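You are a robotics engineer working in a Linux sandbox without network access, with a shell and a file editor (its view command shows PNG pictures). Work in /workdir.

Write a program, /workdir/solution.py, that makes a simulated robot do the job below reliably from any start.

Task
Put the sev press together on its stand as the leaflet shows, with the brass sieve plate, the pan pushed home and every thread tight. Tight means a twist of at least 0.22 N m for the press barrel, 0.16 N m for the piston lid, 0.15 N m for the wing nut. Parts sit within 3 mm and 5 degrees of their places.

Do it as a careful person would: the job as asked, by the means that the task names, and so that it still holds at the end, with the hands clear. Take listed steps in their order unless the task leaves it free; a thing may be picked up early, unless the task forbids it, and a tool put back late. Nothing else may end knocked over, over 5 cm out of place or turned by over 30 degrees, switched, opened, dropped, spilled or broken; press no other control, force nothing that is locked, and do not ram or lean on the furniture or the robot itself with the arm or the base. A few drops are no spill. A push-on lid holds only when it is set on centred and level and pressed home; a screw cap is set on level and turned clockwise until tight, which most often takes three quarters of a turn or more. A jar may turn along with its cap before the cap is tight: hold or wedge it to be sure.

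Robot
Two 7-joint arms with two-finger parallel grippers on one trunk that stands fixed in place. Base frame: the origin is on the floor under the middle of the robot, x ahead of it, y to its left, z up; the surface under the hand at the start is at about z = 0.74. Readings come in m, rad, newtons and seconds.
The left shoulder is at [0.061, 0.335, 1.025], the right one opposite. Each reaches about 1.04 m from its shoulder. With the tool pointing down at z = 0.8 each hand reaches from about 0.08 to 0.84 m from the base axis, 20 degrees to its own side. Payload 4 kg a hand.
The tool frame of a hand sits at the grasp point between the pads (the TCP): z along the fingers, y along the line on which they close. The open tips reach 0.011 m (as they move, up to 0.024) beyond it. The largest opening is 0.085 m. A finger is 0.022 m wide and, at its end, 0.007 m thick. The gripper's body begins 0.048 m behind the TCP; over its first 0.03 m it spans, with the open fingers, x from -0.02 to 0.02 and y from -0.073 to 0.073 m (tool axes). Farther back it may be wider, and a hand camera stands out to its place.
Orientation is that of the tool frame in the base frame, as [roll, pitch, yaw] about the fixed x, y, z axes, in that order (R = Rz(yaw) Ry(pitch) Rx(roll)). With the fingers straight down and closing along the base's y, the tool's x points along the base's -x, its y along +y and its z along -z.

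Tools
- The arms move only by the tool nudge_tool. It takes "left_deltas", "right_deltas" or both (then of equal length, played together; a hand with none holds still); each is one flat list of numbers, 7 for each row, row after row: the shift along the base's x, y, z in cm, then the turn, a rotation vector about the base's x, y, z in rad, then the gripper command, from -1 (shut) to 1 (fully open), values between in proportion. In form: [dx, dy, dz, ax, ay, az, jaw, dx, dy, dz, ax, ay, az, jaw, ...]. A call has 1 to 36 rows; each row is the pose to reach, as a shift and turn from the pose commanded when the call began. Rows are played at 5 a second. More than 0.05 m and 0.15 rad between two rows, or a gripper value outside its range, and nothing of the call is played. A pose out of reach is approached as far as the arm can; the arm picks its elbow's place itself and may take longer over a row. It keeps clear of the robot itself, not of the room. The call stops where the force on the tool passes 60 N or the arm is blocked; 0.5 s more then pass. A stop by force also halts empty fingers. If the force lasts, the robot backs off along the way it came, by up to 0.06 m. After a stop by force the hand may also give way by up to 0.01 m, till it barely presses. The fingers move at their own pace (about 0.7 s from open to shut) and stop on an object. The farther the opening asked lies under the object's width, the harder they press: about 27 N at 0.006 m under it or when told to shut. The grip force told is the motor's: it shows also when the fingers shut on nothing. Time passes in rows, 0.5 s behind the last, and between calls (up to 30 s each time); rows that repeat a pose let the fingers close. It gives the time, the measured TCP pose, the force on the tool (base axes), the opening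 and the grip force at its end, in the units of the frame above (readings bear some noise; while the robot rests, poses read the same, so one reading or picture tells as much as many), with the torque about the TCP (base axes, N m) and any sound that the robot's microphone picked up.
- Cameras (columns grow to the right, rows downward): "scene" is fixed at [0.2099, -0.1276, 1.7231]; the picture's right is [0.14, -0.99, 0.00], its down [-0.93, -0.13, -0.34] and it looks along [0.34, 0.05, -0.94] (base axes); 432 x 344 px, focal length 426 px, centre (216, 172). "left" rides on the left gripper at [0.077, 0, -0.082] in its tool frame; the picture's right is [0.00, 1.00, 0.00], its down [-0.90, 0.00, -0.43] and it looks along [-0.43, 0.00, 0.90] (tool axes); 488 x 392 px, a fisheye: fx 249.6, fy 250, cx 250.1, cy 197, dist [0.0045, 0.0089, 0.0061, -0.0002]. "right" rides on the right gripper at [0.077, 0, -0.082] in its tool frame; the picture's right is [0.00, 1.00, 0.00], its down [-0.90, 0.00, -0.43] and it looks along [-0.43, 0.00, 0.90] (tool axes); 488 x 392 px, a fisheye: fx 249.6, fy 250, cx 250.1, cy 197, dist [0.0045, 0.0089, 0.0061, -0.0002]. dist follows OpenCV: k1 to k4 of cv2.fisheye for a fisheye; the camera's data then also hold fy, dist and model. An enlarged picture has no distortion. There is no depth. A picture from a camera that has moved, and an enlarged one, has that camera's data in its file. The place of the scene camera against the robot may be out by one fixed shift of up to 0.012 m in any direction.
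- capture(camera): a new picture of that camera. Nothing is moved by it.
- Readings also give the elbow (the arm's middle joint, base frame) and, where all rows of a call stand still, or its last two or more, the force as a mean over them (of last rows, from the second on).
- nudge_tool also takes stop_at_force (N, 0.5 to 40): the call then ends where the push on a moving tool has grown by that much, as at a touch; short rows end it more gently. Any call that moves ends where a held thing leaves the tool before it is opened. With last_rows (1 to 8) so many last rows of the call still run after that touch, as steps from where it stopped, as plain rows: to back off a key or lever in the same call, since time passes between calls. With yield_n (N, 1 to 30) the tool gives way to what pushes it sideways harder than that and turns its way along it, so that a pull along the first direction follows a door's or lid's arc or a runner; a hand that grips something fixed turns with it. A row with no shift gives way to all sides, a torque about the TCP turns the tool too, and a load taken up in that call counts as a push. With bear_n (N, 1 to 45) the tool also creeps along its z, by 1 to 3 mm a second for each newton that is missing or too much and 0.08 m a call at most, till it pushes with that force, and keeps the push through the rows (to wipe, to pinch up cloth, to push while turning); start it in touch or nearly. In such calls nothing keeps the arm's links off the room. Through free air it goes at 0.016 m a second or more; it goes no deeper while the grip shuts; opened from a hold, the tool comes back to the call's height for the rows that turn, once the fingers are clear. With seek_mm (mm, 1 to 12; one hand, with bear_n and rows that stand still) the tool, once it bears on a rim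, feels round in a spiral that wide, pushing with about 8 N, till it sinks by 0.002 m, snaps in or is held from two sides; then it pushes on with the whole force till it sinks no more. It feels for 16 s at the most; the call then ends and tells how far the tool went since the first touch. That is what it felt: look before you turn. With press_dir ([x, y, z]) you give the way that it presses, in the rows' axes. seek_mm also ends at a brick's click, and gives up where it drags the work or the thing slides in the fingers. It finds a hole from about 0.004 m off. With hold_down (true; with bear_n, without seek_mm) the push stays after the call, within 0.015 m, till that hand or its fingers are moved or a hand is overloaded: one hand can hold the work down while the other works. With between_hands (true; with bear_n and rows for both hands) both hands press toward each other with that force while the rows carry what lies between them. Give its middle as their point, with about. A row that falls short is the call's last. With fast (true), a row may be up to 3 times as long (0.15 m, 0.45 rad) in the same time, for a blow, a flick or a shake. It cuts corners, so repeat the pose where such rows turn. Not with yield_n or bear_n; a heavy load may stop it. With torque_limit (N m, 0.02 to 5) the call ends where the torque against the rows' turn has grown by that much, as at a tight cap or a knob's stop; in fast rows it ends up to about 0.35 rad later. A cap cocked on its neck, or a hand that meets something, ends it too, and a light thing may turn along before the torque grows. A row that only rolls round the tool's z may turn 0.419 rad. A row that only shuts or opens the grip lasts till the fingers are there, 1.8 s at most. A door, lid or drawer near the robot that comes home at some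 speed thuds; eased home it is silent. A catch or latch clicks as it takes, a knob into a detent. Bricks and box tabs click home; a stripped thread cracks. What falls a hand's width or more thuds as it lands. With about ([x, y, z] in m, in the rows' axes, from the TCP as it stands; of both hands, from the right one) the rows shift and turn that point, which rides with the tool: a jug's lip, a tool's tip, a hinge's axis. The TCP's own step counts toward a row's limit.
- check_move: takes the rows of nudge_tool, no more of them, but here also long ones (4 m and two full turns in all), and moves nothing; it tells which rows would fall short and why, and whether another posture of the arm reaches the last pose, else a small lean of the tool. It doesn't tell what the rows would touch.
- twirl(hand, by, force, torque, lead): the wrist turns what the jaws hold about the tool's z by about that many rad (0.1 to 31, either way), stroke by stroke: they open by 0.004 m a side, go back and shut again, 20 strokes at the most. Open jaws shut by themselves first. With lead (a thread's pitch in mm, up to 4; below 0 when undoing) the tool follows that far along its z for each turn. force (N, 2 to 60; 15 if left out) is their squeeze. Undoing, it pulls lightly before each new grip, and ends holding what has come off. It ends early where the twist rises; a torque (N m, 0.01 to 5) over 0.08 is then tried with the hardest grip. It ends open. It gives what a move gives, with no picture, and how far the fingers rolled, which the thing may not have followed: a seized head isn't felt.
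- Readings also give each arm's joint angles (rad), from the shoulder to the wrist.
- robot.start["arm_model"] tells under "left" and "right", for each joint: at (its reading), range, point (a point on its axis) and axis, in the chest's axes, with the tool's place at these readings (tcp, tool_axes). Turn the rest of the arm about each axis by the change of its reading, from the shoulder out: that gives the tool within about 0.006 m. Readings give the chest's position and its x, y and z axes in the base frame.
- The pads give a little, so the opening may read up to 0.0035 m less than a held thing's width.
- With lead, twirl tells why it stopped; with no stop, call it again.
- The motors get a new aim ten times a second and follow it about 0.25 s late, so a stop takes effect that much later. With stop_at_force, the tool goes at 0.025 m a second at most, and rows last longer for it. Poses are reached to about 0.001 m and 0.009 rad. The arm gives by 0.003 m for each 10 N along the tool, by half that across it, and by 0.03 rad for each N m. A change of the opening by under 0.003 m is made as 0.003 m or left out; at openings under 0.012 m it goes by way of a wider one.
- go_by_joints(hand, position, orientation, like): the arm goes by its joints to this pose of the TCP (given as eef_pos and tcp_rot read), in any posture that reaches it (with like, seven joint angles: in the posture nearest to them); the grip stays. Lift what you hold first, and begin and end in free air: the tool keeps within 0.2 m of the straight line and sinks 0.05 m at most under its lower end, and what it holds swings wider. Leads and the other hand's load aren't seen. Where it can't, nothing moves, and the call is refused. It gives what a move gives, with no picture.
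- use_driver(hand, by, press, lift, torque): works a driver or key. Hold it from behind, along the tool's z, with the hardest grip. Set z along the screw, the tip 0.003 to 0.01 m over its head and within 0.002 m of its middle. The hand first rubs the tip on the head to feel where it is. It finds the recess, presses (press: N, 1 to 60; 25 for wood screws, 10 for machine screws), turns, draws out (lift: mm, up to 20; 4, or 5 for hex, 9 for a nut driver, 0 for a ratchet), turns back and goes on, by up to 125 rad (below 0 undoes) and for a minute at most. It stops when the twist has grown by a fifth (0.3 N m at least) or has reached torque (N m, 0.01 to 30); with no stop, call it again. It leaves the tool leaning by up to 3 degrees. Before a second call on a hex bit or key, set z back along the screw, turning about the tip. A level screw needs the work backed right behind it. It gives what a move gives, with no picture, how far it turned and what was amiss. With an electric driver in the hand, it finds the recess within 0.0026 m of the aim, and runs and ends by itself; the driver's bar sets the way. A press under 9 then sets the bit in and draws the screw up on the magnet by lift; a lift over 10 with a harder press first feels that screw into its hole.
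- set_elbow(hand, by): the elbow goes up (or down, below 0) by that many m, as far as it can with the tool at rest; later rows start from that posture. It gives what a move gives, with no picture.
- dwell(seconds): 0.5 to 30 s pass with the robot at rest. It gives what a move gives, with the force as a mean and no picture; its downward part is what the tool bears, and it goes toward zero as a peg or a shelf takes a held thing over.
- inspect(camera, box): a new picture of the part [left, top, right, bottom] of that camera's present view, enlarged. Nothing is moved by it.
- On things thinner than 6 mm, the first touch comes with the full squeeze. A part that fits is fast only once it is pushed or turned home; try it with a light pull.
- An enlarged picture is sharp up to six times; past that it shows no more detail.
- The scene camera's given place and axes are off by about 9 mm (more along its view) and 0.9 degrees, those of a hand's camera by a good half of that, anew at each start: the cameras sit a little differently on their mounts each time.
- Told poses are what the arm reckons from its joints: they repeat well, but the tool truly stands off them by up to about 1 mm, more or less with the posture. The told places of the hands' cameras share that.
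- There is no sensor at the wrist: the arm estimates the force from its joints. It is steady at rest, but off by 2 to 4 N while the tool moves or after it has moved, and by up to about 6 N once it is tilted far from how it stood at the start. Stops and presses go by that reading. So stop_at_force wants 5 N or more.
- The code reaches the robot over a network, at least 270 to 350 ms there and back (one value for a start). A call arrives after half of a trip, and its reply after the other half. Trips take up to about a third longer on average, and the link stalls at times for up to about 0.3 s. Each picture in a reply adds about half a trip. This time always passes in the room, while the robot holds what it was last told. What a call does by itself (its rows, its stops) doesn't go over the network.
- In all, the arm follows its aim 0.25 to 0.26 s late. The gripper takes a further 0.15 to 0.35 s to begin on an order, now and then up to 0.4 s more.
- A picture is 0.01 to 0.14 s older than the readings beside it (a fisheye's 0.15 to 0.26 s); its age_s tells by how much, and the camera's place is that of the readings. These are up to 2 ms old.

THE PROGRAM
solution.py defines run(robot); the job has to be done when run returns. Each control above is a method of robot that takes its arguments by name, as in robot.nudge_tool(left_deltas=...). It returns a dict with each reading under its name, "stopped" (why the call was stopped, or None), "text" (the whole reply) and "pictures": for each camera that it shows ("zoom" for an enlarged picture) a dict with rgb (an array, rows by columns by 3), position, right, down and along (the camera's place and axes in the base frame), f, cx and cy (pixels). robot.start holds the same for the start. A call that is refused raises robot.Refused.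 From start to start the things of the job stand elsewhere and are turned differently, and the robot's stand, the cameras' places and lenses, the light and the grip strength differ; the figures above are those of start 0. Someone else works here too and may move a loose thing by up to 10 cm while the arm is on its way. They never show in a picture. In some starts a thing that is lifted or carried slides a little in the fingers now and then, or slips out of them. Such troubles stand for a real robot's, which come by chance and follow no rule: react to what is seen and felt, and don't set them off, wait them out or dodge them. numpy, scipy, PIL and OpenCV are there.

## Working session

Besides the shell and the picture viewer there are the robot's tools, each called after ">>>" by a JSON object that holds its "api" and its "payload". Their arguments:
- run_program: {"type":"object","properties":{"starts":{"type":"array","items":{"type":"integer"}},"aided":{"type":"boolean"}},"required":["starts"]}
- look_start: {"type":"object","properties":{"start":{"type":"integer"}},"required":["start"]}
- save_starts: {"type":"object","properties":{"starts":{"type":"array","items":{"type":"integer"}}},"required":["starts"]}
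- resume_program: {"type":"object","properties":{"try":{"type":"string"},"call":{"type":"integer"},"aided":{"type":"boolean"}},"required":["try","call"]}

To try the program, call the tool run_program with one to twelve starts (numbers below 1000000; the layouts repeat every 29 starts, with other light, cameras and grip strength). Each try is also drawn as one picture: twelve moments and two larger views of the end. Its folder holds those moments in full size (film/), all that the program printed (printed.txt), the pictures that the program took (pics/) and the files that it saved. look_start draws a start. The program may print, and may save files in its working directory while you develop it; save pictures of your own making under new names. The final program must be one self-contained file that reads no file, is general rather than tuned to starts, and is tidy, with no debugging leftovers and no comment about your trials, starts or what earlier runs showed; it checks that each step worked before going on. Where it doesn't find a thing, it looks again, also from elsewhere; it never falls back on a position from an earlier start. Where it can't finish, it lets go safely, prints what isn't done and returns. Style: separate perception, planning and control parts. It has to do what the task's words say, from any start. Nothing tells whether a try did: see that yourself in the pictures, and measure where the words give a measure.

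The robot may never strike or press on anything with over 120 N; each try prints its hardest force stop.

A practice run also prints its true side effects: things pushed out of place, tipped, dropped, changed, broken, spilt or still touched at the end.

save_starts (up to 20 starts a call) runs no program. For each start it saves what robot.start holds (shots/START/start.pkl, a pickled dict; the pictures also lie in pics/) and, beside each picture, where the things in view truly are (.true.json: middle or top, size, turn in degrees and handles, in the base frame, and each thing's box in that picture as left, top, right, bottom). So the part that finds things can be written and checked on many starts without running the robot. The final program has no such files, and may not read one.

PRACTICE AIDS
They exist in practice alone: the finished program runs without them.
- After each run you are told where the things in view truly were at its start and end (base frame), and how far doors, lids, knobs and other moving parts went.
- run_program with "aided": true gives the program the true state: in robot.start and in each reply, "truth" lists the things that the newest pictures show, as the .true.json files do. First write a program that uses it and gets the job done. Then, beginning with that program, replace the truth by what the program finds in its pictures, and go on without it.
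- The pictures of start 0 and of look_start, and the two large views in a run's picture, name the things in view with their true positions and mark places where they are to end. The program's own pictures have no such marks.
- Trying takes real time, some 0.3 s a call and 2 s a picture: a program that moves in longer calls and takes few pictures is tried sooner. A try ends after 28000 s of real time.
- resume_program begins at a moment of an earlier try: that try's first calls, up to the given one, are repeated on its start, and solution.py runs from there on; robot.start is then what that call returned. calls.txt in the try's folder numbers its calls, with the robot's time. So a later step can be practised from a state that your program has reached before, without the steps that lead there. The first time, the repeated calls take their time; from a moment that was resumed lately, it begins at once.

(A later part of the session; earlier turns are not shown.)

```bash
cd /workdir && cat src/d_arm.py src/e_bench.py
```

```text
# ======================================================================================
# Control
# ======================================================================================

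class Trouble(Exception):
    """A step did not work out."""


class Arm:
    """One arm with its gripper and its camera."""

    def __init__(self, robot, side):
        self.robot, self.side = robot, side
        self.reply = robot.start
        self.kinematics = Kinematics(robot.start["arm_model"][side], robot.start["chest position"])
        self.camera = Camera()
        self.overview = View(robot.start["pictures"][side], self.camera)
        self.jaw = WIDEST
        self.held = None
        self.in_hand = None
        self.grasp = None
        place = np.array([0.42, 0.38 * self.kinematics.outward, 1.06])
        self.rest = shift(*place) @ turn(Z * np.pi) @ DOWN

    def call(self, control, **arguments):
        try:
            return getattr(self.robot, control)(**arguments)
        except self.robot.Refused as refusal:
            raise Trouble(f"{control} was refused: {refusal}") from None

    def reading(self, name):
        return np.array(self.reply[f"{self.side}_{name}"])

    @property
    def pose(self):
        return pose_of(Rotation.from_euler("xyz", self.reading("tcp_rot")).as_matrix(), self.reading("eef_pos"))

    @property
    def opening(self):
        return float(self.reading("opening"))

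    @property
    def twist(self):
        """The torque against a clockwise turn of the tool."""
        return float(-self.reading("ft_torque") @ self.pose[:3, 2])

    @property
    def load(self):
        """The hand and what it holds, as bodies in the tool frame."""
        hand = [(hand_shape(self.opening), np.eye(4))]
        return hand + [(self.held.shape, self.in_hand)] if self.held else hand

    @property
    def gripping(self):
        """Whether something keeps the fingers from closing as far as they were told to."""
        return self.opening > self.jaw + 0.0015

    def send(self, path, **options):
        """Plays up to 36 poses as one call and returns why it stopped early, if it did."""
        start = self.pose
        jaw = float(np.clip(2 * self.jaw / WIDEST - 1, -1, 1))
        rows = [[*(100 * (pose[:3, 3] - start[:3, 3])), *rotvec_between(start, pose), jaw] for pose in path]
        self.reply = self.call("nudge_tool", **{f"{self.side}_deltas": np.ravel(rows).tolist()}, **options)
        return self.reply["stopped"]

    def follow(self, path):
        """Moves along a path through free air."""
        while len(path):
            turns = [np.linalg.norm(rotvec_between(self.pose, pose)) for pose in path[:36]]
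            count = max(1, int(np.argmax(np.append(turns, np.pi) > 1.9)))
            stopped = self.send(path[:count])
            if stopped:
                raise Trouble(f"the {self.side} arm was stopped: {stopped}")
            goal, path = path[count - 1], path[count:]
            if np.linalg.norm(goal[:3, 3] - self.pose[:3, 3]) > 0.008 or np.linalg.norm(rotvec_between(goal, self.pose)) > 0.04:
                raise Trouble(f"the {self.side} arm fell short")
            self.raise_elbow()

    def slide(self, goal, step=0.01):
        self.follow(straight(self.pose, goal, step))

    def feel(self, goal, force=8.0, step=0.002):
        """Moves straight to a pose, slowly; tells whether a touch ended the move."""
        path = straight(self.pose, goal, step)
        return any(self.send(path[k:k + 36], stop_at_force=force) for k in range(0, len(path), 36))

    def seek(self):
        """Feels round in a spiral until what the hand holds sinks into its seat."""
        self.send([self.pose] * 2, bear_n=9, seek_mm=4, press_dir=[0, 0, -1])

    def spin(self, angle, step=0.14, **options):
        """Turns the tool about its own axis; tells whether the turn was stopped."""
        start, count = self.pose, int(abs(angle) / step) + 1
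        path = [start @ turn(Z * angle * (k + 1) / count) for k in range(count)]
        return any(self.send(path[k:k + 12], **options) for k in range(0, count, 12))

    def twirl(self, angle, torque, pitch):
        """Screws what lies between the fingers; gives the angle turned and whether the torque was reached."""
        self.reply = self.call("twirl", hand=self.side, by=angle, force=20, torque=torque, lead=np.sign(angle) * pitch)
        self.jaw = self.opening
        return abs(self.reply["fingers rolled"]), "torque asked for" in (self.reply["stopped"] or "")

    def raise_elbow(self):
        top = self.kinematics.posture(self.pose)[0]
        if np.linalg.norm(top - self.reading("elbow")) > 0.05:
            self.reply = self.call("set_elbow", hand=self.side, by=0.3)

    def unwind(self, pose):
        """Goes to a pose in free air by the joints, into the posture that the plans count on."""
        angles = Rotation.from_matrix(pose[:3, :3]).as_euler("xyz")
        self.reply = self.call("go_by_joints", hand=self.side, position=pose[:3, 3].tolist(),
                               orientation=angles.tolist(), like=self.kinematics.joints(pose))

    def set_jaw(self, opening):
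        self.jaw = float(np.clip(opening, 0, WIDEST))
        self.send([self.pose])

    def grip(self, width):
        """Shuts on a thing; tells whether it has the width that it should."""
        self.set_jaw(width - 0.0065)
        return self.gripping and abs(self.opening - width) < 0.003

    def picture(self, point=None, radius=0.0):
        """A view from the hand's camera: all of it, or enlarged on a ball round a point."""
        if point is None:
            picture = self.call("capture", camera=self.side)["pictures"][self.side]
        else:
            point = apply(self.overview.tool @ inverse(self.pose), point)
            size = self.overview.size
            half = np.clip(radius * self.overview.pixels_per_metre(point), size[0] / 12, size[1] / 2 - 1)
            middle = np.clip(self.overview.project(point), half, size - half)
            window = np.round(np.concatenate([middle - half, middle + half])).astype(int).tolist()
            picture = self.call("inspect", camera=self.side, box=window)["pictures"]["zoom"]
        if not self.camera.count:
            self.camera.balance(picture["rgb"])
        self.camera.compare(picture, self.pose)
        return View(picture, self.camera, self.opening)


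AREA = ((0.3, -0.6), (0.92, 0.48))
UNSEEN = (Shape([box((330, 950), (-620, 520), (0, 85), PAPER)], 30.0), shift(z=TABLE))
CALIBRATION_VIEWS = ((0.24, 0.6, -2.2), (0.3, 0.1, -1.1), (0.23, 0.55, 0.0), (0.21, 0.1, 1.1),
                     (0.24, 0.6, 2.2), (0.32, 0.7, 1.5))


class Bench:
    """The things on the table as they were last seen, and the arms that go round and look at them."""

    def __init__(self, robot):
        self.arms = [Arm(robot, side) for side in ("left", "right")]
        self.things = {thing.name: thing for thing in press_things()}
        self.stand = self.things["stand"]
        self.boards = [self.things["large board"], self.things["small board"]]
        self.active = self.arms[0]
        self.overviews = []
        self.seen = {}

    def bodies(self, *without):
        without += tuple(arm.held for arm in self.arms)
        return [thing.body for thing in self.things.values() if thing.pose is not None and thing not in without]

    def room(self, *without):
        floors = [thing for thing in self.things.values() if thing.fitted or thing in (self.stand, *self.boards)]
        return Surroundings(self.arms, [thing.body for thing in floors if thing not in without],
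                            self.bodies(*without, *floors))

    def obstacles(self, arm):
        hands = [(hand_shape(WIDEST), other.rest) for other in self.arms if other is not arm]
        unseen = [UNSEEN] if any(thing.pose is None for thing in self.things.values()) else []
        return self.bodies() + hands + unseen

    def go(self, arm, goal):
        """Brings a hand to a pose by a clear way, the other hand to its rest first."""
        if arm is not self.active:
            self.go(self.active, self.active.rest)
            self.active = arm
        if np.allclose(goal, arm.pose, atol=0.001):
            return
        path = route(arm.kinematics, arm.pose, goal, arm.load, self.obstacles(arm))
        if path is None:
            legs = [route(arm.kinematics, *ends, arm.load, self.obstacles(arm))
                    for ends in ((arm.pose, arm.rest), (arm.rest, goal))]
            if any(leg is None for leg in legs):
                raise Trouble(f"there is no clear way for the {arm.side} arm")
            path = np.concatenate(legs)
        arm.follow(path)

    def look(self, point, radius, views=(), arms=None, distance=0.23, slant=0.5, roll=None, at=None):
        """An enlarged view of a point, from another side than the given views, unhidden if it can be."""
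        options = []
        for arm in arms or self.arms:
            eyes = [view.eye for view in views]
            for cost, pose in viewpoints(arm.kinematics, arm.pose, point, distance, slant, eyes):
                cost += 0.5 * (arm is not self.active)
                if roll is not None:
                    cost += 2 * abs(arm.kinematics.roll(pose) - roll * arm.kinematics.outward)
                options.append((cost, arm, pose))
        clear = []
        for cost, arm, pose in sorted(options, key=lambda option: option[0]):
            if len(clear) < 12 and clearance(carried(arm.load, pose), self.obstacles(arm)) > 0.018:
                hidden = hidden_share(apply(pose, MOUNT[:3, 3]), point, radius / 3, self.bodies(at)) if at else 0
                clear.append((cost + 2 * hidden, arm, pose))
        if not clear:
            raise Trouble("there is no place to look from")
        _, arm, pose = min(clear, key=lambda option: option[0])
        self.go(arm, pose)
        return arm.picture(point, radius)

    def survey(self):
        """Takes pictures of the whole table from above."""
        self.overviews = []
        for arm in sorted(self.arms, key=lambda arm: arm is not self.active):
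            outward = arm.kinematics.outward
            for x, y in ((0.56, 0.315 * outward - 0.045), (0.53, 0.02 * outward)):
                self.go(arm, shift(x, y, TABLE + 0.3) @ turn(-Z * outward * np.pi / 2) @ DOWN)
                self.overviews.append(arm.picture())

    def calibrate(self, arm, middle):
        """Finds how the camera sits on the hand, from views of the stand and of the finger pads."""
        views = [self.look(middle, 0.105, arms=[arm], distance=distance, slant=slant, roll=roll)
                 for distance, slant, roll in CALIBRATION_VIEWS]
        pads = []
        for opening, radius in ((0.06, 0.05), (0.02, 0.035)):
            arm.set_jaw(opening)
            view = arm.picture(apply(arm.pose, 0.005 * Z), radius)
            view.blockers = []
            pads.append((view, Shape(pad_prisms(arm.opening), 1.5), view.tool))
        arm.set_jaw(WIDEST)
        return fit_camera(self.stand, views, middle, arm.camera, pads)

    def take_stock(self):
        """Calibrates the cameras and finds everything on the table."""
        for arm in self.arms:
            arm.unwind(arm.rest)
        leaflet = self.things["leaflet"]
        for _ in range(3):
            self.survey()
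            leaflet.pose = find_leaflet(leaflet.shape, self.overviews)[1]
            guesses = sightings(self.stand, self.overviews, AREA)
            fits = [self.calibrate(arm, apply(guess, self.stand.shape.centre))
                    for guess in guesses[:1] for arm in self.arms[::-1]]
            if fits and min(score for score, _ in fits) >= self.stand.match:
                break
        else:
            raise Trouble("the stand was not found")
        self.stand.pose = fits[-1][1]
        leaflet.pose = find_leaflet(leaflet.shape, self.overviews)[1]
        for board in self.boards:
            taken = [other.centre for other in self.boards if other.pose is not None]
            guesses = [apply(guess, board.shape.centre) for guess in sightings(board, self.overviews, AREA)]
            guesses = [guess for guess in guesses if all(np.linalg.norm(guess - centre) > 0.18 for centre in taken)]
            if not guesses:
                raise Trouble(f"the {board.name} was not found")
            pose = max((recognise(board, self.overviews, guess) for guess in guesses[:2]), key=lambda fit: fit[0])[1]
            board.pose = max(board.twins(pose), key=lambda twin: twin[0, 0])
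        for thing in self.things.values():
            if thing.pose is None:
                self.find(thing)
        for board in self.boards:
            near = [view for thing, views in self.seen.items() for view in views
                    if np.linalg.norm(thing.centre - board.centre) < 0.2]
            board.pose = polish(board, self.overviews + near, board.pose, self.bodies(board), (3, 2, 1.5))[1]
            board.pose[2, 3] = TABLE

    def examine(self, thing, middle, expected=None):
        """Looks at a place from two sides for a thing; gives (agreement, pose, views)."""
        others, views = self.bodies(thing), []
        for _ in range(2):
            views.append(self.look(middle, thing.shape.radius + 0.024, views, at=thing))
            fits = [] if expected is None else [polish(thing, views, expected, others, (5, 3.5, 2.5, 1.5, 1.2))]
            if middle[2] < TABLE + 0.06:
                fits.append(recognise(thing, views, middle, others))
            score, pose = max(fits, key=lambda fit: fit[0])
            if score < 0.6 * thing.match:
                break
            middle = apply(pose, thing.shape.centre)
        dbg('examine', thing.name, score, pose, expected, views=views, items=[(thing.shape, pose)] + others)
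        return score, pose, views

    def confirm(self, thing):
        """Looks at a thing where it should be and notes its pose; tells whether it is there."""
        if thing.pose is None:
            return False
        score, pose, views = self.examine(thing, thing.centre, thing.pose)
        if score >= 0.8 * thing.match:
            self.accept(thing, pose, views)
        return score >= 0.8 * thing.match

    def locate(self, thing):
        """Makes sure of a thing's pose, searching the table if it is not where it was."""
        if not self.confirm(thing):
            print(f"Looking for the {thing.name}.")
            thing.pose, self.overviews = None, []
            self.find(thing)

    def find(self, thing):
        """Looks for a thing at the places where the overviews may show it, then in new overviews."""
        best = (0.0, None, None)
        for attempt in range(2):
            if attempt or not self.overviews:
                self.survey()
            taken = self.bodies(thing, self.stand, *self.boards)
            guesses = [guess for guess in sightings(thing, self.overviews, AREA)
                       if not overlaps((thing.shape, guess), taken)]
            for guess in guesses[:5]:
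                best = max(best, self.examine(thing, apply(guess, thing.shape.centre)), key=lambda fit: fit[0])
                if best[0] >= thing.match:
                    break
            if best[0] >= 0.85 * thing.match:
                return self.accept(thing, *best[1:])
        raise Trouble(f"the {thing.name} was not found")

    def accept(self, thing, pose, views):
        if thing.name == "barrel":
            if abs(knurl_balance(pose, views)) < 0.7:
                views = views + [self.look(apply(pose, thing.shape.centre), 0.05, views, slant=0.9, at=thing)]
            if knurl_balance(pose, views) < 0:
                pose = pose @ turn(X * np.pi, thing.shape.centre)
        thing.pose = settled(thing.shape, pose, [board.body for board in self.boards])
        self.seen[thing] = views

    def strays(self, view, near):
        """The loose things round one thing that a view does not show where they should be."""
        strays = []
        for thing in self.things.values():
            if thing.lift and not thing.fitted and thing is not near and thing.pose is not None:
                others = self.bodies(thing)
                if np.linalg.norm(thing.centre - near.centre) < 0.2 and share_in_sight(thing.body, view, others) > 0.5:
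                    score = agreement(*thing.body, [view], others, 1.5 * MM)
                    dbg('neighbour', thing.name, score / thing.match)
                    if score < 0.5 * thing.match:
                        strays.append(thing)
        return strays
```

```bash
cd /workdir && cat src/f_job.py
```

```text
# ======================================================================================
# The job
# ======================================================================================

class Handling(Bench):
    """Taking things, carrying them and setting them down."""

    def pick(self, thing, move):
        """Takes a thing; gives False, with the hand still empty, if things round it have moved."""
        arm, grasp = move.arm, move.grasp
        self.go(arm, move.source @ grasp.tool @ shift(z=-APPROACH))
        arm.set_jaw(move.opening)
        for stray in self.strays(arm.picture(), thing):
            before = stray.centre
            self.locate(stray)
            if np.linalg.norm(stray.centre - before) > 0.004:
                return False
        self.go(arm, move.source @ grasp.tool @ shift(z=-APPROACH))
        view, others = arm.picture(thing.centre, thing.shape.radius + 0.01), self.bodies(thing)
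        source = refine(thing.shape, move.source, [view], (2.5, 1.5, 1.2), others, STILL)
        dbg('hover', thing.name, agreement(thing.shape, source, [view], others) / thing.match, source, move.source, views=[view], items=[(thing.shape, source)] + others)
        if agreement(thing.shape, source, [view], others) < 0.6 * thing.match:
            return False
        tool = source @ grasp.tool
        if grasp.grounded:
            tool = self.touch_floor(arm, tool, grasp.width)
        elif arm.feel(tool):
            raise Trouble(f"the hand met something on its way to the {thing.name}")
        if grasp.rough:
            arm.set_jaw(0)
        if not (arm.gripping if grasp.rough else arm.grip(grasp.width)):
            raise Trouble(f"the fingers did not get hold of the {thing.name}")
        dbg('grip', arm.opening, grasp.width, arm.reading('contact_force'))
        off = apply(inverse(tool), arm.pose[:3, 3])
        arm.held, arm.grasp, arm.in_hand = thing, grasp, shift(-off[0], 0, -off[2]) @ inverse(tool) @ source
        self.overviews = []
        arm.slide(shift(z=0.03) @ arm.pose, 0.006)
        return True

    @staticmethod
    def touch_floor(arm, tool, width):
        """Levels the fingers and lowers them so that their tips will brush the floor as they shut."""
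        tool = turn(swing(tool[:3, 1], tool[:3, 1] * [1, 1, 0]), apply(tool, tip_reach(width) * Z)) @ tool
        swing_out = tip_reach(width) - tip_reach(arm.opening)
        arm.slide(tool @ shift(z=-0.03))
        if arm.feel(tool @ shift(z=-0.001)) or arm.feel(tool @ shift(z=swing_out + 0.0035), 5.0, 0.0007):
            arm.send([arm.pose @ shift(z=0.0006 - swing_out)])
        dbg('floor', apply(inverse(tool), arm.pose[:3, 3]))
        if apply(inverse(tool), arm.pose[:3, 3])[2] < -0.002:
            raise Trouble("the fingertips landed on something")
        return tool

    def check_hold(self, arm, point, radius):
        """Looks how the thing sits in the fingers; gives the view."""
        thing = arm.held
        if not arm.gripping:
            raise Trouble(f"the {thing.name} has slipped out")
        view = arm.picture(point, radius)
        score, pose = held_pose(thing.shape, view.tool @ arm.in_hand, view, self.bodies())
        dbg('in hand', thing.name, score / thing.match, pose, view.tool @ arm.in_hand, views=[view], items=[(thing.shape, pose)] + self.bodies())
        arm.in_hand = inverse(view.tool) @ pose
        return view

    def release(self, arm):
        thing, arm.held = arm.held, None
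        thing.pose = arm.pose @ arm.in_hand
        arm.set_jaw(arm.opening + (0.008 if thing.name == "pan" else 0.016))
        self.back_off(arm, min(APPROACH, thing.shape.radius))

    @staticmethod
    def back_off(arm, distance=APPROACH):
        arm.send(straight(arm.pose, arm.pose @ shift(z=-distance), 0.008))

    def set_down(self, arm, way):
        thing = arm.held
        self.go(arm, way[0] @ inverse(arm.in_hand))
        if not arm.grasp.rough:
            self.check_hold(arm, apply(arm.pose @ arm.in_hand, thing.shape.centre), thing.shape.radius + 0.01)
        arm.feel(shift(z=-0.0005) @ way[-1] @ inverse(arm.in_hand), 5.0, 0.001)
        dbg('set down', (arm.pose @ arm.in_hand)[:3, 3] - way[-1][:3, 3], arm.reply['stopped'])
        self.release(arm)
        if thing.pose[2, 2] > 0.5:
            thing.pose = rested(thing.shape, thing.pose)

    def make_room(self, thing, seat_blocked):
        """Puts aside the thing that cannot be taken, or else a loose part that is in the way."""
        focus = apply(self.stand.pose, 0.12 * X * (thing.name == "pan")) if seat_blocked else thing.centre
        loose = [part for part in self.things.values() if part.name in PINCHES and not part.fitted
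                 and np.linalg.norm((part.centre - focus)[:2]) < 0.15 and not (seat_blocked and part is thing)]
        for part in sorted(loose, key=lambda part: np.linalg.norm(part.centre - focus)):
            self.locate(part)
            move = Planner(part, self.room(part)).move(part.pose, ASIDE)
            if move:
                print(f"Putting the {part.name} aside.")
                if self.pick(part, move):
                    self.set_down(move.arm, move.way)
                    self.locate(part)
                return
        raise Trouble(f"the {thing.name} cannot be taken to its place")

    def fetch(self, thing, ways):
        """Ends with the located thing in a hand, held so that it can go along one of its ways."""
        for _ in range(7):
            planner = Planner(thing, self.room(thing), ways())
            move, stops = planner.next_move()
            dbg('plan', thing.name, stops, move)
            if move is None:
                self.make_room(thing, not planner.seat_in_reach())
            elif self.pick(thing, move):
                if not stops:
                    return move
                self.set_down(move.arm, move.way)
            self.locate(thing)
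        raise Trouble(f"the {thing.name} could not be taken")

    def let_go(self):
        """After trouble: sets down what the hand still holds and takes the hand away."""
        arm = self.active
        if arm.held and arm.gripping:
            arm.send(straight(arm.pose, shift(z=0.03) @ arm.pose, 0.005), stop_at_force=15)
        if arm.held and arm.gripping:
            arm.held.pose = arm.pose @ arm.in_hand
            way = Planner(arm.held, self.room(arm.held)).delivery(arm, arm.grasp, ASIDE)[1]
            if way is not None:
                return self.set_down(arm, way)
        if arm.held:
            arm.held.pose, arm.held = arm.pose @ arm.in_hand, None
        if arm.gripping:
            arm.set_jaw(arm.opening + 0.012)
        self.back_off(arm)

    def stroke(self, strokes, opening, without=(), prices=0.0):
        """Brings the hand that suits best to the start of one of the strokes; gives both."""
        best = self.room(*without).best_stroke(strokes, opening, prices)
        if best is None:
            raise Trouble("no hand can get there")
        arm, stroke = best
        self.go(arm, stroke[0])
        arm.set_jaw(opening)
        return arm, stroke


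TIGHTENING = 0.45
ORDER = ("pan", "cup", "sieve plate", "barrel", "lid", "crank", "wing nut")


class Job(Handling):
    """The leaflet's steps. Each part is brought to its seat, made fast there and checked."""

    def draw_stand_near(self):
        """Slides the stand a little toward the robot if its top is at the edge of the arms' reach."""
        stand = self.stand
        step = stand_shift(stand, self.arms, self.bodies(stand))
        if step.any():
            strokes, prices = drags(stand.pose, step)
            arm, (_, start, end) = self.stroke(strokes, 0.036, [stand], prices)
            if arm.feel(start) or not arm.grip(0.0177):
                raise Trouble("the fingers did not get hold of the stand")
            arm.feel(shift(z=0.002) @ end, 35.0, 0.002)
            stand.pose = shift(*(arm.pose[:3, 3] - start[:3, 3]) * [1, 1, 0]) @ stand.pose
            dbg('drag', step, arm.pose[:3, 3] - start[:3, 3], arm.reading('contact_force'), arm.reply['stopped'])
            arm.set_jaw(0.036)
            self.back_off(arm)
            self.locate(stand)

    def seat_of(self, part, fast):
        """The pose of a part that is set on its seat, or made fast there."""
        if part.name == "pan":
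            return self.stand.pose @ PAN_HOME @ shift(0 if fast else 0.01)
        seat = SEATS[part.name]
        return self.things[seat.base].pose @ shift(z=MM * (seat.final if fast else seat.stop))

    def misfit(self, part):
        """How the part lies to its final place: the offset, in that place's axes, and the tilt."""
        pose = inverse(self.seat_of(part, True)) @ part.pose
        return pose[:3, 3], angle_between(pose[:3, 2], Z)

    def is_set_on(self, part):
        (x, y, z), tilt = self.misfit(part)
        if part.name == "pan":
            return -0.004 < x < 0.03 and np.hypot(y, z) < 0.004 and tilt < 0.08
        seat = SEATS[part.name]
        return np.hypot(x, y) < 0.004 and -0.004 < z < MM * (seat.stop - seat.final + 3) and tilt < 0.09

    def is_home(self, part):
        offset, tilt = self.misfit(part)
        dbg('misfit', part.name, offset, np.degrees(tilt))
        return np.hypot(*offset[:2]) < 0.0028 and abs(offset[2]) < 0.0025 and tilt < 0.07

    def slide_pan_in(self, pan):
        move = self.fetch(pan, lambda: pan_ways(pan.shape, self.stand.pose, self.bodies(pan, self.stand)))
        arm = move.arm
        self.go(arm, move.way[0] @ inverse(arm.in_hand))
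        view = self.check_hold(arm, apply(move.way[0], -0.03 * X), 0.1)
        self.base_shift(self.stand, view, arm)
        for pose in move.way[1:]:
            if arm.feel(pose @ inverse(arm.in_hand)):
                arm.send(straight(arm.pose, move.way[1] @ inverse(arm.in_hand), 0.005), stop_at_force=15)
                raise Trouble("the pan caught on the stand")
        arm.feel(shift(z=-0.003) @ arm.pose, 5.0, 0.0007)
        self.release(arm)

    def push_pan_home(self, pan):
        arm, (above, start, home) = self.stroke(pushes(self.seat_of(pan, True)), 0.0, [pan])
        inward = unit(home[:3, 3] - start[:3, 3])
        if arm.feel(start):
            raise Trouble("the fingers met something in front of the pan")
        touched = arm.feel(shift(*0.006 * inward) @ home, 8.0, 0.001)
        short = (home[:3, 3] - arm.pose[:3, 3]) @ inward
        dbg('push', touched, short)
        arm.slide(shift(*-0.008 * inward) @ arm.pose)
        arm.slide(above)
        pan.pose = self.seat_of(pan, True)
        if not touched or short > 0.003:
            raise Trouble("the pan did not come to its stop")

    def base_shift(self, base, view, arm):
        """How far a view from the hand shows the part below it off from where it was last seen."""
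        others = self.bodies(base) + carried(arm.load[1:], view.tool)
        shape = Shape(spindle_prisms(), 1.0) if base.name == "lid" else base.shape
        pose = refine(shape, base.pose, [view], (2.5, 1.5, 1, 1), others, STILL)
        dbg('base', base.name, agreement(shape, pose, [view], others) / base.match, pose, base.pose, views=[view], items=[(shape, pose)] + others)
        return pose[:3, 3] - base.pose[:3, 3]

    def lower_onto_seat(self, part):
        seat = SEATS[part.name]
        base = self.things[seat.base]
        move = self.fetch(part, lambda: ways_down(seat, base.pose))
        arm, (above, seated) = move.arm, move.way
        self.go(arm, above @ inverse(arm.in_hand))
        for spin in (0, 0, 0.04, -0.04):
            view = self.check_hold(arm, above[:3, 3], min(0.065, 2 * part.shape.radius))
            held = view.tool @ arm.in_hand
            goal = shift(*self.base_shift(base, view, arm)) @ above @ turn(Z * spin)
            if not part.folds:
                goal[:3, :3] = (turn(swing(held[:3, 2], goal[:3, 2])) @ held)[:3, :3]
            arm.slide(goal @ inverse(arm.in_hand))
            if self.descend(arm, seated, part):
                return self.release(arm)
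            arm.slide(goal @ inverse(arm.in_hand), 0.005)
        raise Trouble(f"the {part.name} does not go onto its seat")

    @staticmethod
    def descend(arm, seated, part):
        """Lowers the held part until it touches; tells whether it has come down to its seat."""
        def height():
            return (arm.pose @ arm.in_hand)[2, 3] - seated[2, 3]

        slack = 0.008 if part.name == "sieve plate" else 0.003
        arm.feel(shift(z=-height() - slack) @ arm.pose, 6.0, 0.001)
        dbg('descend', height(), arm.reading('contact_force'), arm.reply['stopped'])
        if height() > 0.0022 and arm.gripping:
            arm.seek()
            dbg('seek', height(), arm.reply['text'][-300:])
        return height() <= 0.0022

    def press_plate(self, plate):
        """Presses the plate down with the fingertips, which also tells whether it lies flat."""
        plate.pose = self.seat_of(plate, True)
        top = plate.shape.high[2]
        arm, (_, down) = self.stroke(plunges(plate.pose, top, 0.0, 0.035, (0, 0.15, -0.15)), 0.0, [plate])
        arm.feel(down @ shift(z=0.006), 7.0, 0.001)
        depth = apply(inverse(down), arm.pose[:3, 3])[2]
        dbg('plate depth', depth)
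        self.back_off(arm, 0.035)
        if depth > 0.004:
            plate.pose = None
        if not -0.0025 < depth < 0.004:
            raise Trouble("the sieve plate does not lie flat in the cup")

    def screw(self, part, height, width):
        """Screws the barrel or the lid down, gripping it at a height."""
        arm, (_, down) = self.stroke(plunges(part.pose, height, width, 0.03), width + 0.018)
        if arm.feel(down):
            raise Trouble(f"the hand met something on its way to the {part.name}")
        total, tight = 0.0, False
        while not tight and total < 10 * np.pi:
            turned, tight = arm.twirl(2 * np.pi, TIGHTENING, 2.0)
            dbg('twirl', turned, tight, arm.reply['stopped'], arm.reply.get('strokes'))
            total += max(turned, 1.0)
        self.back_off(arm)
        part.pose = self.seat_of(part, True)
        if not tight:
            raise Trouble(f"the {part.name} does not get tight")

    def find_square(self, lid):
        top, views = apply(lid.pose, 0.063 * Z), []
        for _ in range(2):
            views.append(self.look(top, 0.02, views, distance=0.16, at=lid))
        lid.pose = lid.pose @ turn(Z * square_turn(lid.pose, views))
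        dbg('square', lid.pose, views=views, items=[lid.body])

    def wind_nut(self, nut):
        """Screws the nut down by half turns, gripping it across its wings each time."""
        width, wide = 0.0356, 0.052
        arm, (_, down) = self.stroke([plunges(nut.pose, 0.0065, width, 0.02)[k] for k in (3, 9)], wide)
        if arm.feel(down):
            raise Trouble("the hand met something on its way to the wing nut")
        for _ in range(14):
            if arm.kinematics.roll(arm.pose) > 1.5:
                arm.spin(-np.pi)
            if not arm.grip(width):
                raise Trouble("the fingers did not get hold of the wing nut")
            stopped = arm.spin(1.72 - arm.kinematics.roll(arm.pose), torque_limit=0.2)
            dbg('wind', stopped, arm.twist, arm.kinematics.roll(arm.pose), arm.opening, arm.reply['stopped'])
            arm.set_jaw(wide)
            if stopped:
                break
        self.back_off(arm, 0.02)
        nut.pose = self.seat_of(nut, True)

    def make_fast(self, part):
        if part.name == "pan":
            self.push_pan_home(part)
        elif part.name == "sieve plate":
            return self.press_plate(part)
        elif part.name == "barrel":
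            self.screw(part, 0.04, 0.05)
        elif part.name == "lid":
            self.screw(part, 0.0145, 0.0594)
        elif part.name == "wing nut":
            self.wind_nut(part)
        if part.name not in ("cup", "crank") and not self.confirm(part) or not self.is_home(part):
            raise Trouble(f"the {part.name} is not home")

    def install(self, part):
        if part.name == "crank":
            self.find_square(self.things["lid"])
        self.locate(part)
        if not self.is_set_on(part):
            if part.name == "pan":
                self.slide_pan_in(part)
            else:
                self.lower_onto_seat(part)
            dbg.save(self, part.name + ' on')
            if part.name != "sieve plate" and not (self.confirm(part) and self.is_set_on(part)):
                raise Trouble(f"the {part.name} does not sit on its seat")
        self.make_fast(part)
        part.fitted = True

    def attempt(self, step, *arguments, tries=6):
        """Does a step, letting go and starting it again after trouble; tells whether it got done."""
        for _ in range(tries):
            try:
                step(*arguments)
                return True
            except Trouble as trouble:
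                print(f"Trouble: {trouble}.")
                dbg.save(self, 'trouble')
            try:
                self.let_go()
            except Trouble as trouble:
                print(f"Trouble while letting go: {trouble}.")
        return False

    def work(self):
        """Does the whole job; gives the names of the parts that are not fitted."""
        if self.stand.pose is not None or self.attempt(self.take_stock, tries=2):
            dbg.save(self, 'stock')
            if not self.things["pan"].fitted:
                self.attempt(self.draw_stand_near, tries=2)
            for name in ORDER:
                if not self.things[name].fitted and not self.attempt(self.install, self.things[name]):
                    break
                dbg.save(self, name)
        self.attempt(lambda: self.go(self.active, self.active.rest), tries=2)
        return [name for name in ORDER if not self.things[name].fitted]


def run(robot):
    missing = Job(robot).work()
    print(f"Not done: {', '.join(missing)}." if missing else "The press is assembled.")
```

```bash
cd /workdir && for s in 13 24; do echo "=== $s"; cat runs/028_start$s/printed.txt | tail -20; cat runs/028_start$s/log.txt; tail -5 runs/028_start$s/calls.txt; done
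```

```text
=== 13
55 examine pan 0.42 at[679 330 770] tilt0 yaw119 err[ 0 -1 -1] T0,-151
59 examine cup 0.65 at[555 331 761] tilt0 yaw146 err[ 0  0 -1] T0,-34
63 examine sieve plate 0.69 at[604 215 759] tilt0 yaw-2 err[-1  0  0] T0,-87
68 examine slot plate 0.73 at[679 219 759] tilt0 yaw8 err[-1  0  0] T0,-87
74 examine barrel 0.18 at[556 314 769] tilt90 yaw13 err[-95 444 -18] T0,-90
79 examine barrel 0.51 at[ 651 -130  787] tilt0 yaw-3 err[0 0 0] T0,-90
81 208.0 s set_elbow
82 208.3 s inspect
83 215.2 s nudge_tool
84 218.0 s nudge_tool
85 218.3 s inspect
=== 24
55 examine pan 0.49 at[709 376 770] tilt0 yaw180 err[ 0  1 -1] T0,-90
60 examine cup 0.62 at[570 236 762] tilt0 yaw100 err[0 1 0] T0,-80
64 examine sieve plate 0.71 at[656 261 759] tilt0 yaw-4 err[0 1 0] T0,-90
68 examine slot plate 0.67 at[731 261 760] tilt0 yaw20 err[0 1 1] T0,-90
66 162.4 s inspect
67 164.9 s nudge_tool
68 165.2 s inspect
69 173.1 s nudge_tool
70 173.4 s inspect
```

```bash
cd /workdir && free -m; cat /sys/fs/cgroup/memory.max /sys/fs/cgroup/memory.peak /sys/fs/cgroup/memory.events 2>/dev/null; nproc; dmesg 2>/dev/null | tail -5; ulimit -a | head -20; ls -la --time-style=full-iso runs/028_start13 runs/028_start24 | head -50; ps aux --sort=-rss | head
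```

```text
               total        used        free      shared  buff/cache   available
Mem:            3984         323        3607          13         273        3660
Swap:              0           0           0
2
real-time non-blocking time  (microseconds, -R) unlimited
core file size              (blocks, -c) 0
data seg size               (kbytes, -d) unlimited
scheduling priority                 (-e) 0
file size                   (blocks, -f) unlimited
pending signals                     (-i) 15873
max locked memory           (kbytes, -l) 8192
max memory size             (kbytes, -m) unlimited
open files                          (-n) 20000
pipe size                (512 bytes, -p) 8
POSIX message queues         (bytes, -q) 819200
real-time priority                  (-r) 0
stack size                  (kbytes, -s) 8192
cpu time                   (seconds, -t) unlimited
max user processes                  (-u) 15873
virtual memory              (kbytes, -v) unlimited
file locks                          (-x) unlimited
runs/028_start13:
total 2592
drwxr-xr-x  4 agent agent    4096 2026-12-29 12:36:57.829944352 +0000 .
drwxr-xr-x 49 agent agent    4096 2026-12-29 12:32:23.765932793 +0000 ..
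-rw-r--r--  1 agent agent    1712 1970-01-01 00:00:00.000000000 +0000 calls.txt
drwxr-xr-x  2 agent agent    4096 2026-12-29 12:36:57.805944351 +0000 film
-rw-r--r--  1 agent agent 1177832 1970-01-01 00:00:00.000000000 +0000 film.png
-rw-r--r--  1 agent agent     441 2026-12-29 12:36:31.069943223 +0000 log.txt
drwxr-xr-x  2 agent agent    4096 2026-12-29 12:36:48.382377050 +0000 pics
-rw-r--r--  1 agent agent       0 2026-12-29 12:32:24.074020443 +0000 printed.txt
-rw-r--r--  1 agent agent  108647 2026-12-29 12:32:23.770155935 +0000 solution.py
-rw-r--r--  1 agent agent  107269 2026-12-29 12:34:38.880483614 +0000 v55_examine0.jpg
-rw-r--r--  1 agent agent  119224 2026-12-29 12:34:38.893938492 +0000 v55_examine1.jpg
-rw-r--r--  1 agent agent  115570 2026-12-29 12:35:09.745554380 +0000 v59_examine0.jpg
-rw-r--r--  1 agent agent  114108 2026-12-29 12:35:09.761451211 +0000 v59_examine1.jpg
-rw-r--r--  1 agent agent  101917 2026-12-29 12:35:19.000751320 +0000 v63_examine0.jpg
-rw-r--r--  1 agent agent  107394 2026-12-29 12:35:19.006798744 +0000 v63_examine1.jpg
-rw-r--r--  1 agent agent  102711 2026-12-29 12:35:28.196519197 +0000 v68_examine0.jpg
-rw-r--r--  1 agent agent  104008 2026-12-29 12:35:28.212636629 +0000 v68_examine1.jpg
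-rw-r--r--  1 agent agent  105616 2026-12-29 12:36:15.426216568 +0000 v74_examine0.jpg
-rw-r--r--  1 agent agent  107059 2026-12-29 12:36:15.435010545 +0000 v74_examine1.jpg
-rw-r--r--  1 agent agent  116284 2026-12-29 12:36:31.080130585 +0000 v79_examine0.jpg
-rw-r--r--  1 agent agent  110226 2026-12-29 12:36:31.088617351 +0000 v79_examine1.jpg

runs/028_start24:
total 2048
drwxr-xr-x  4 agent agent    4096 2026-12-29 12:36:08.069942253 +0000 .
drwxr-xr-x 49 agent agent    4096 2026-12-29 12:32:23.765932793 +0000 ..
-rw-r--r--  1 agent agent    1399 1970-01-01 00:00:00.000000000 +0000 calls.txt
drwxr-xr-x  2 agent agent    4096 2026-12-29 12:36:08.053942253 +0000 film
-rw-r--r--  1 agent agent 1209369 1970-01-01 00:00:00.000000000 +0000 film.png
-rw-r--r--  1 agent agent     284 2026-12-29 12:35:27.217940530 +0000 log.txt
drwxr-xr-x  2 agent agent    4096 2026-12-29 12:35:37.420726445 +0000 pics
-rw-r--r--  1 agent agent       0 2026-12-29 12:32:23.965845565 +0000 printed.txt
-rw-r--r--  1 agent agent  108647 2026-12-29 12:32:23.662488248 +0000 solution.py
-rw-r--r--  1 agent agent   87965 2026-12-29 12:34:37.447995099 +0000 v55_examine0.jpg
-rw-r--r--  1 agent agent   98165 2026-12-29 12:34:37.463818650 +0000 v55_examine1.jpg
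-rw-r--r--  1 agent agent   97646 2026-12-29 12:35:10.648349686 +0000 v60_examine0.jpg
-rw-r--r--  1 agent agent   98293 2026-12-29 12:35:10.656854542 +0000 v60_examine1.jpg
-rw-r--r--  1 agent agent   87647 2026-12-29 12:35:19.220829447 +0000 v64_examine0.jpg
-rw-r--r--  1 agent agent   92167 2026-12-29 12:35:19.233940193 +0000 v64_examine1.jpg
-rw-r--r--  1 agent agent   85780 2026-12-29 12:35:27.225812813 +0000 v68_examine0.jpg
-rw-r--r--  1 agent agent   90546 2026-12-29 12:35:27.232798638 +0000 v68_examine1.jpg
USER       PID %CPU %MEM    VSZ   RSS TTY      STAT START   TIME COMMAND
root         1  0.2  0.3  65648 13320 ?        S<Ll 09:40   0:34 /process_api --firecracker-init --addr 0.0.0.0:2024 --max-ws-buffer-size 32768 --block-local-connections --log-vsock-port 5002 --control-vsock-port 5001 --listen-vsock-port 2024 --tcp-readiness-only --auth-required
agent     4452  0.0  0.1   7112  4236 ?        R    13:09   0:00 ps aux --sort=-rss
agent      436  0.0  0.0   6128  3612 ?        Ss   09:40   0:00 bash /dev/fd/3
agent     4440  0.0  0.0   6128  3348 ?        S    13:09   0:00 bash /dev/fd/3
agent     4453  0.0  0.0   7696  3248 ?        S    13:09   0:00 head
agent     4441  0.0  0.0   5868  2928 ?        S    13:09   0:00 bash /dev/fd/3
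root         2  0.0  0.0      0     0 ?        S    09:40   0:00 [kthreadd]
```

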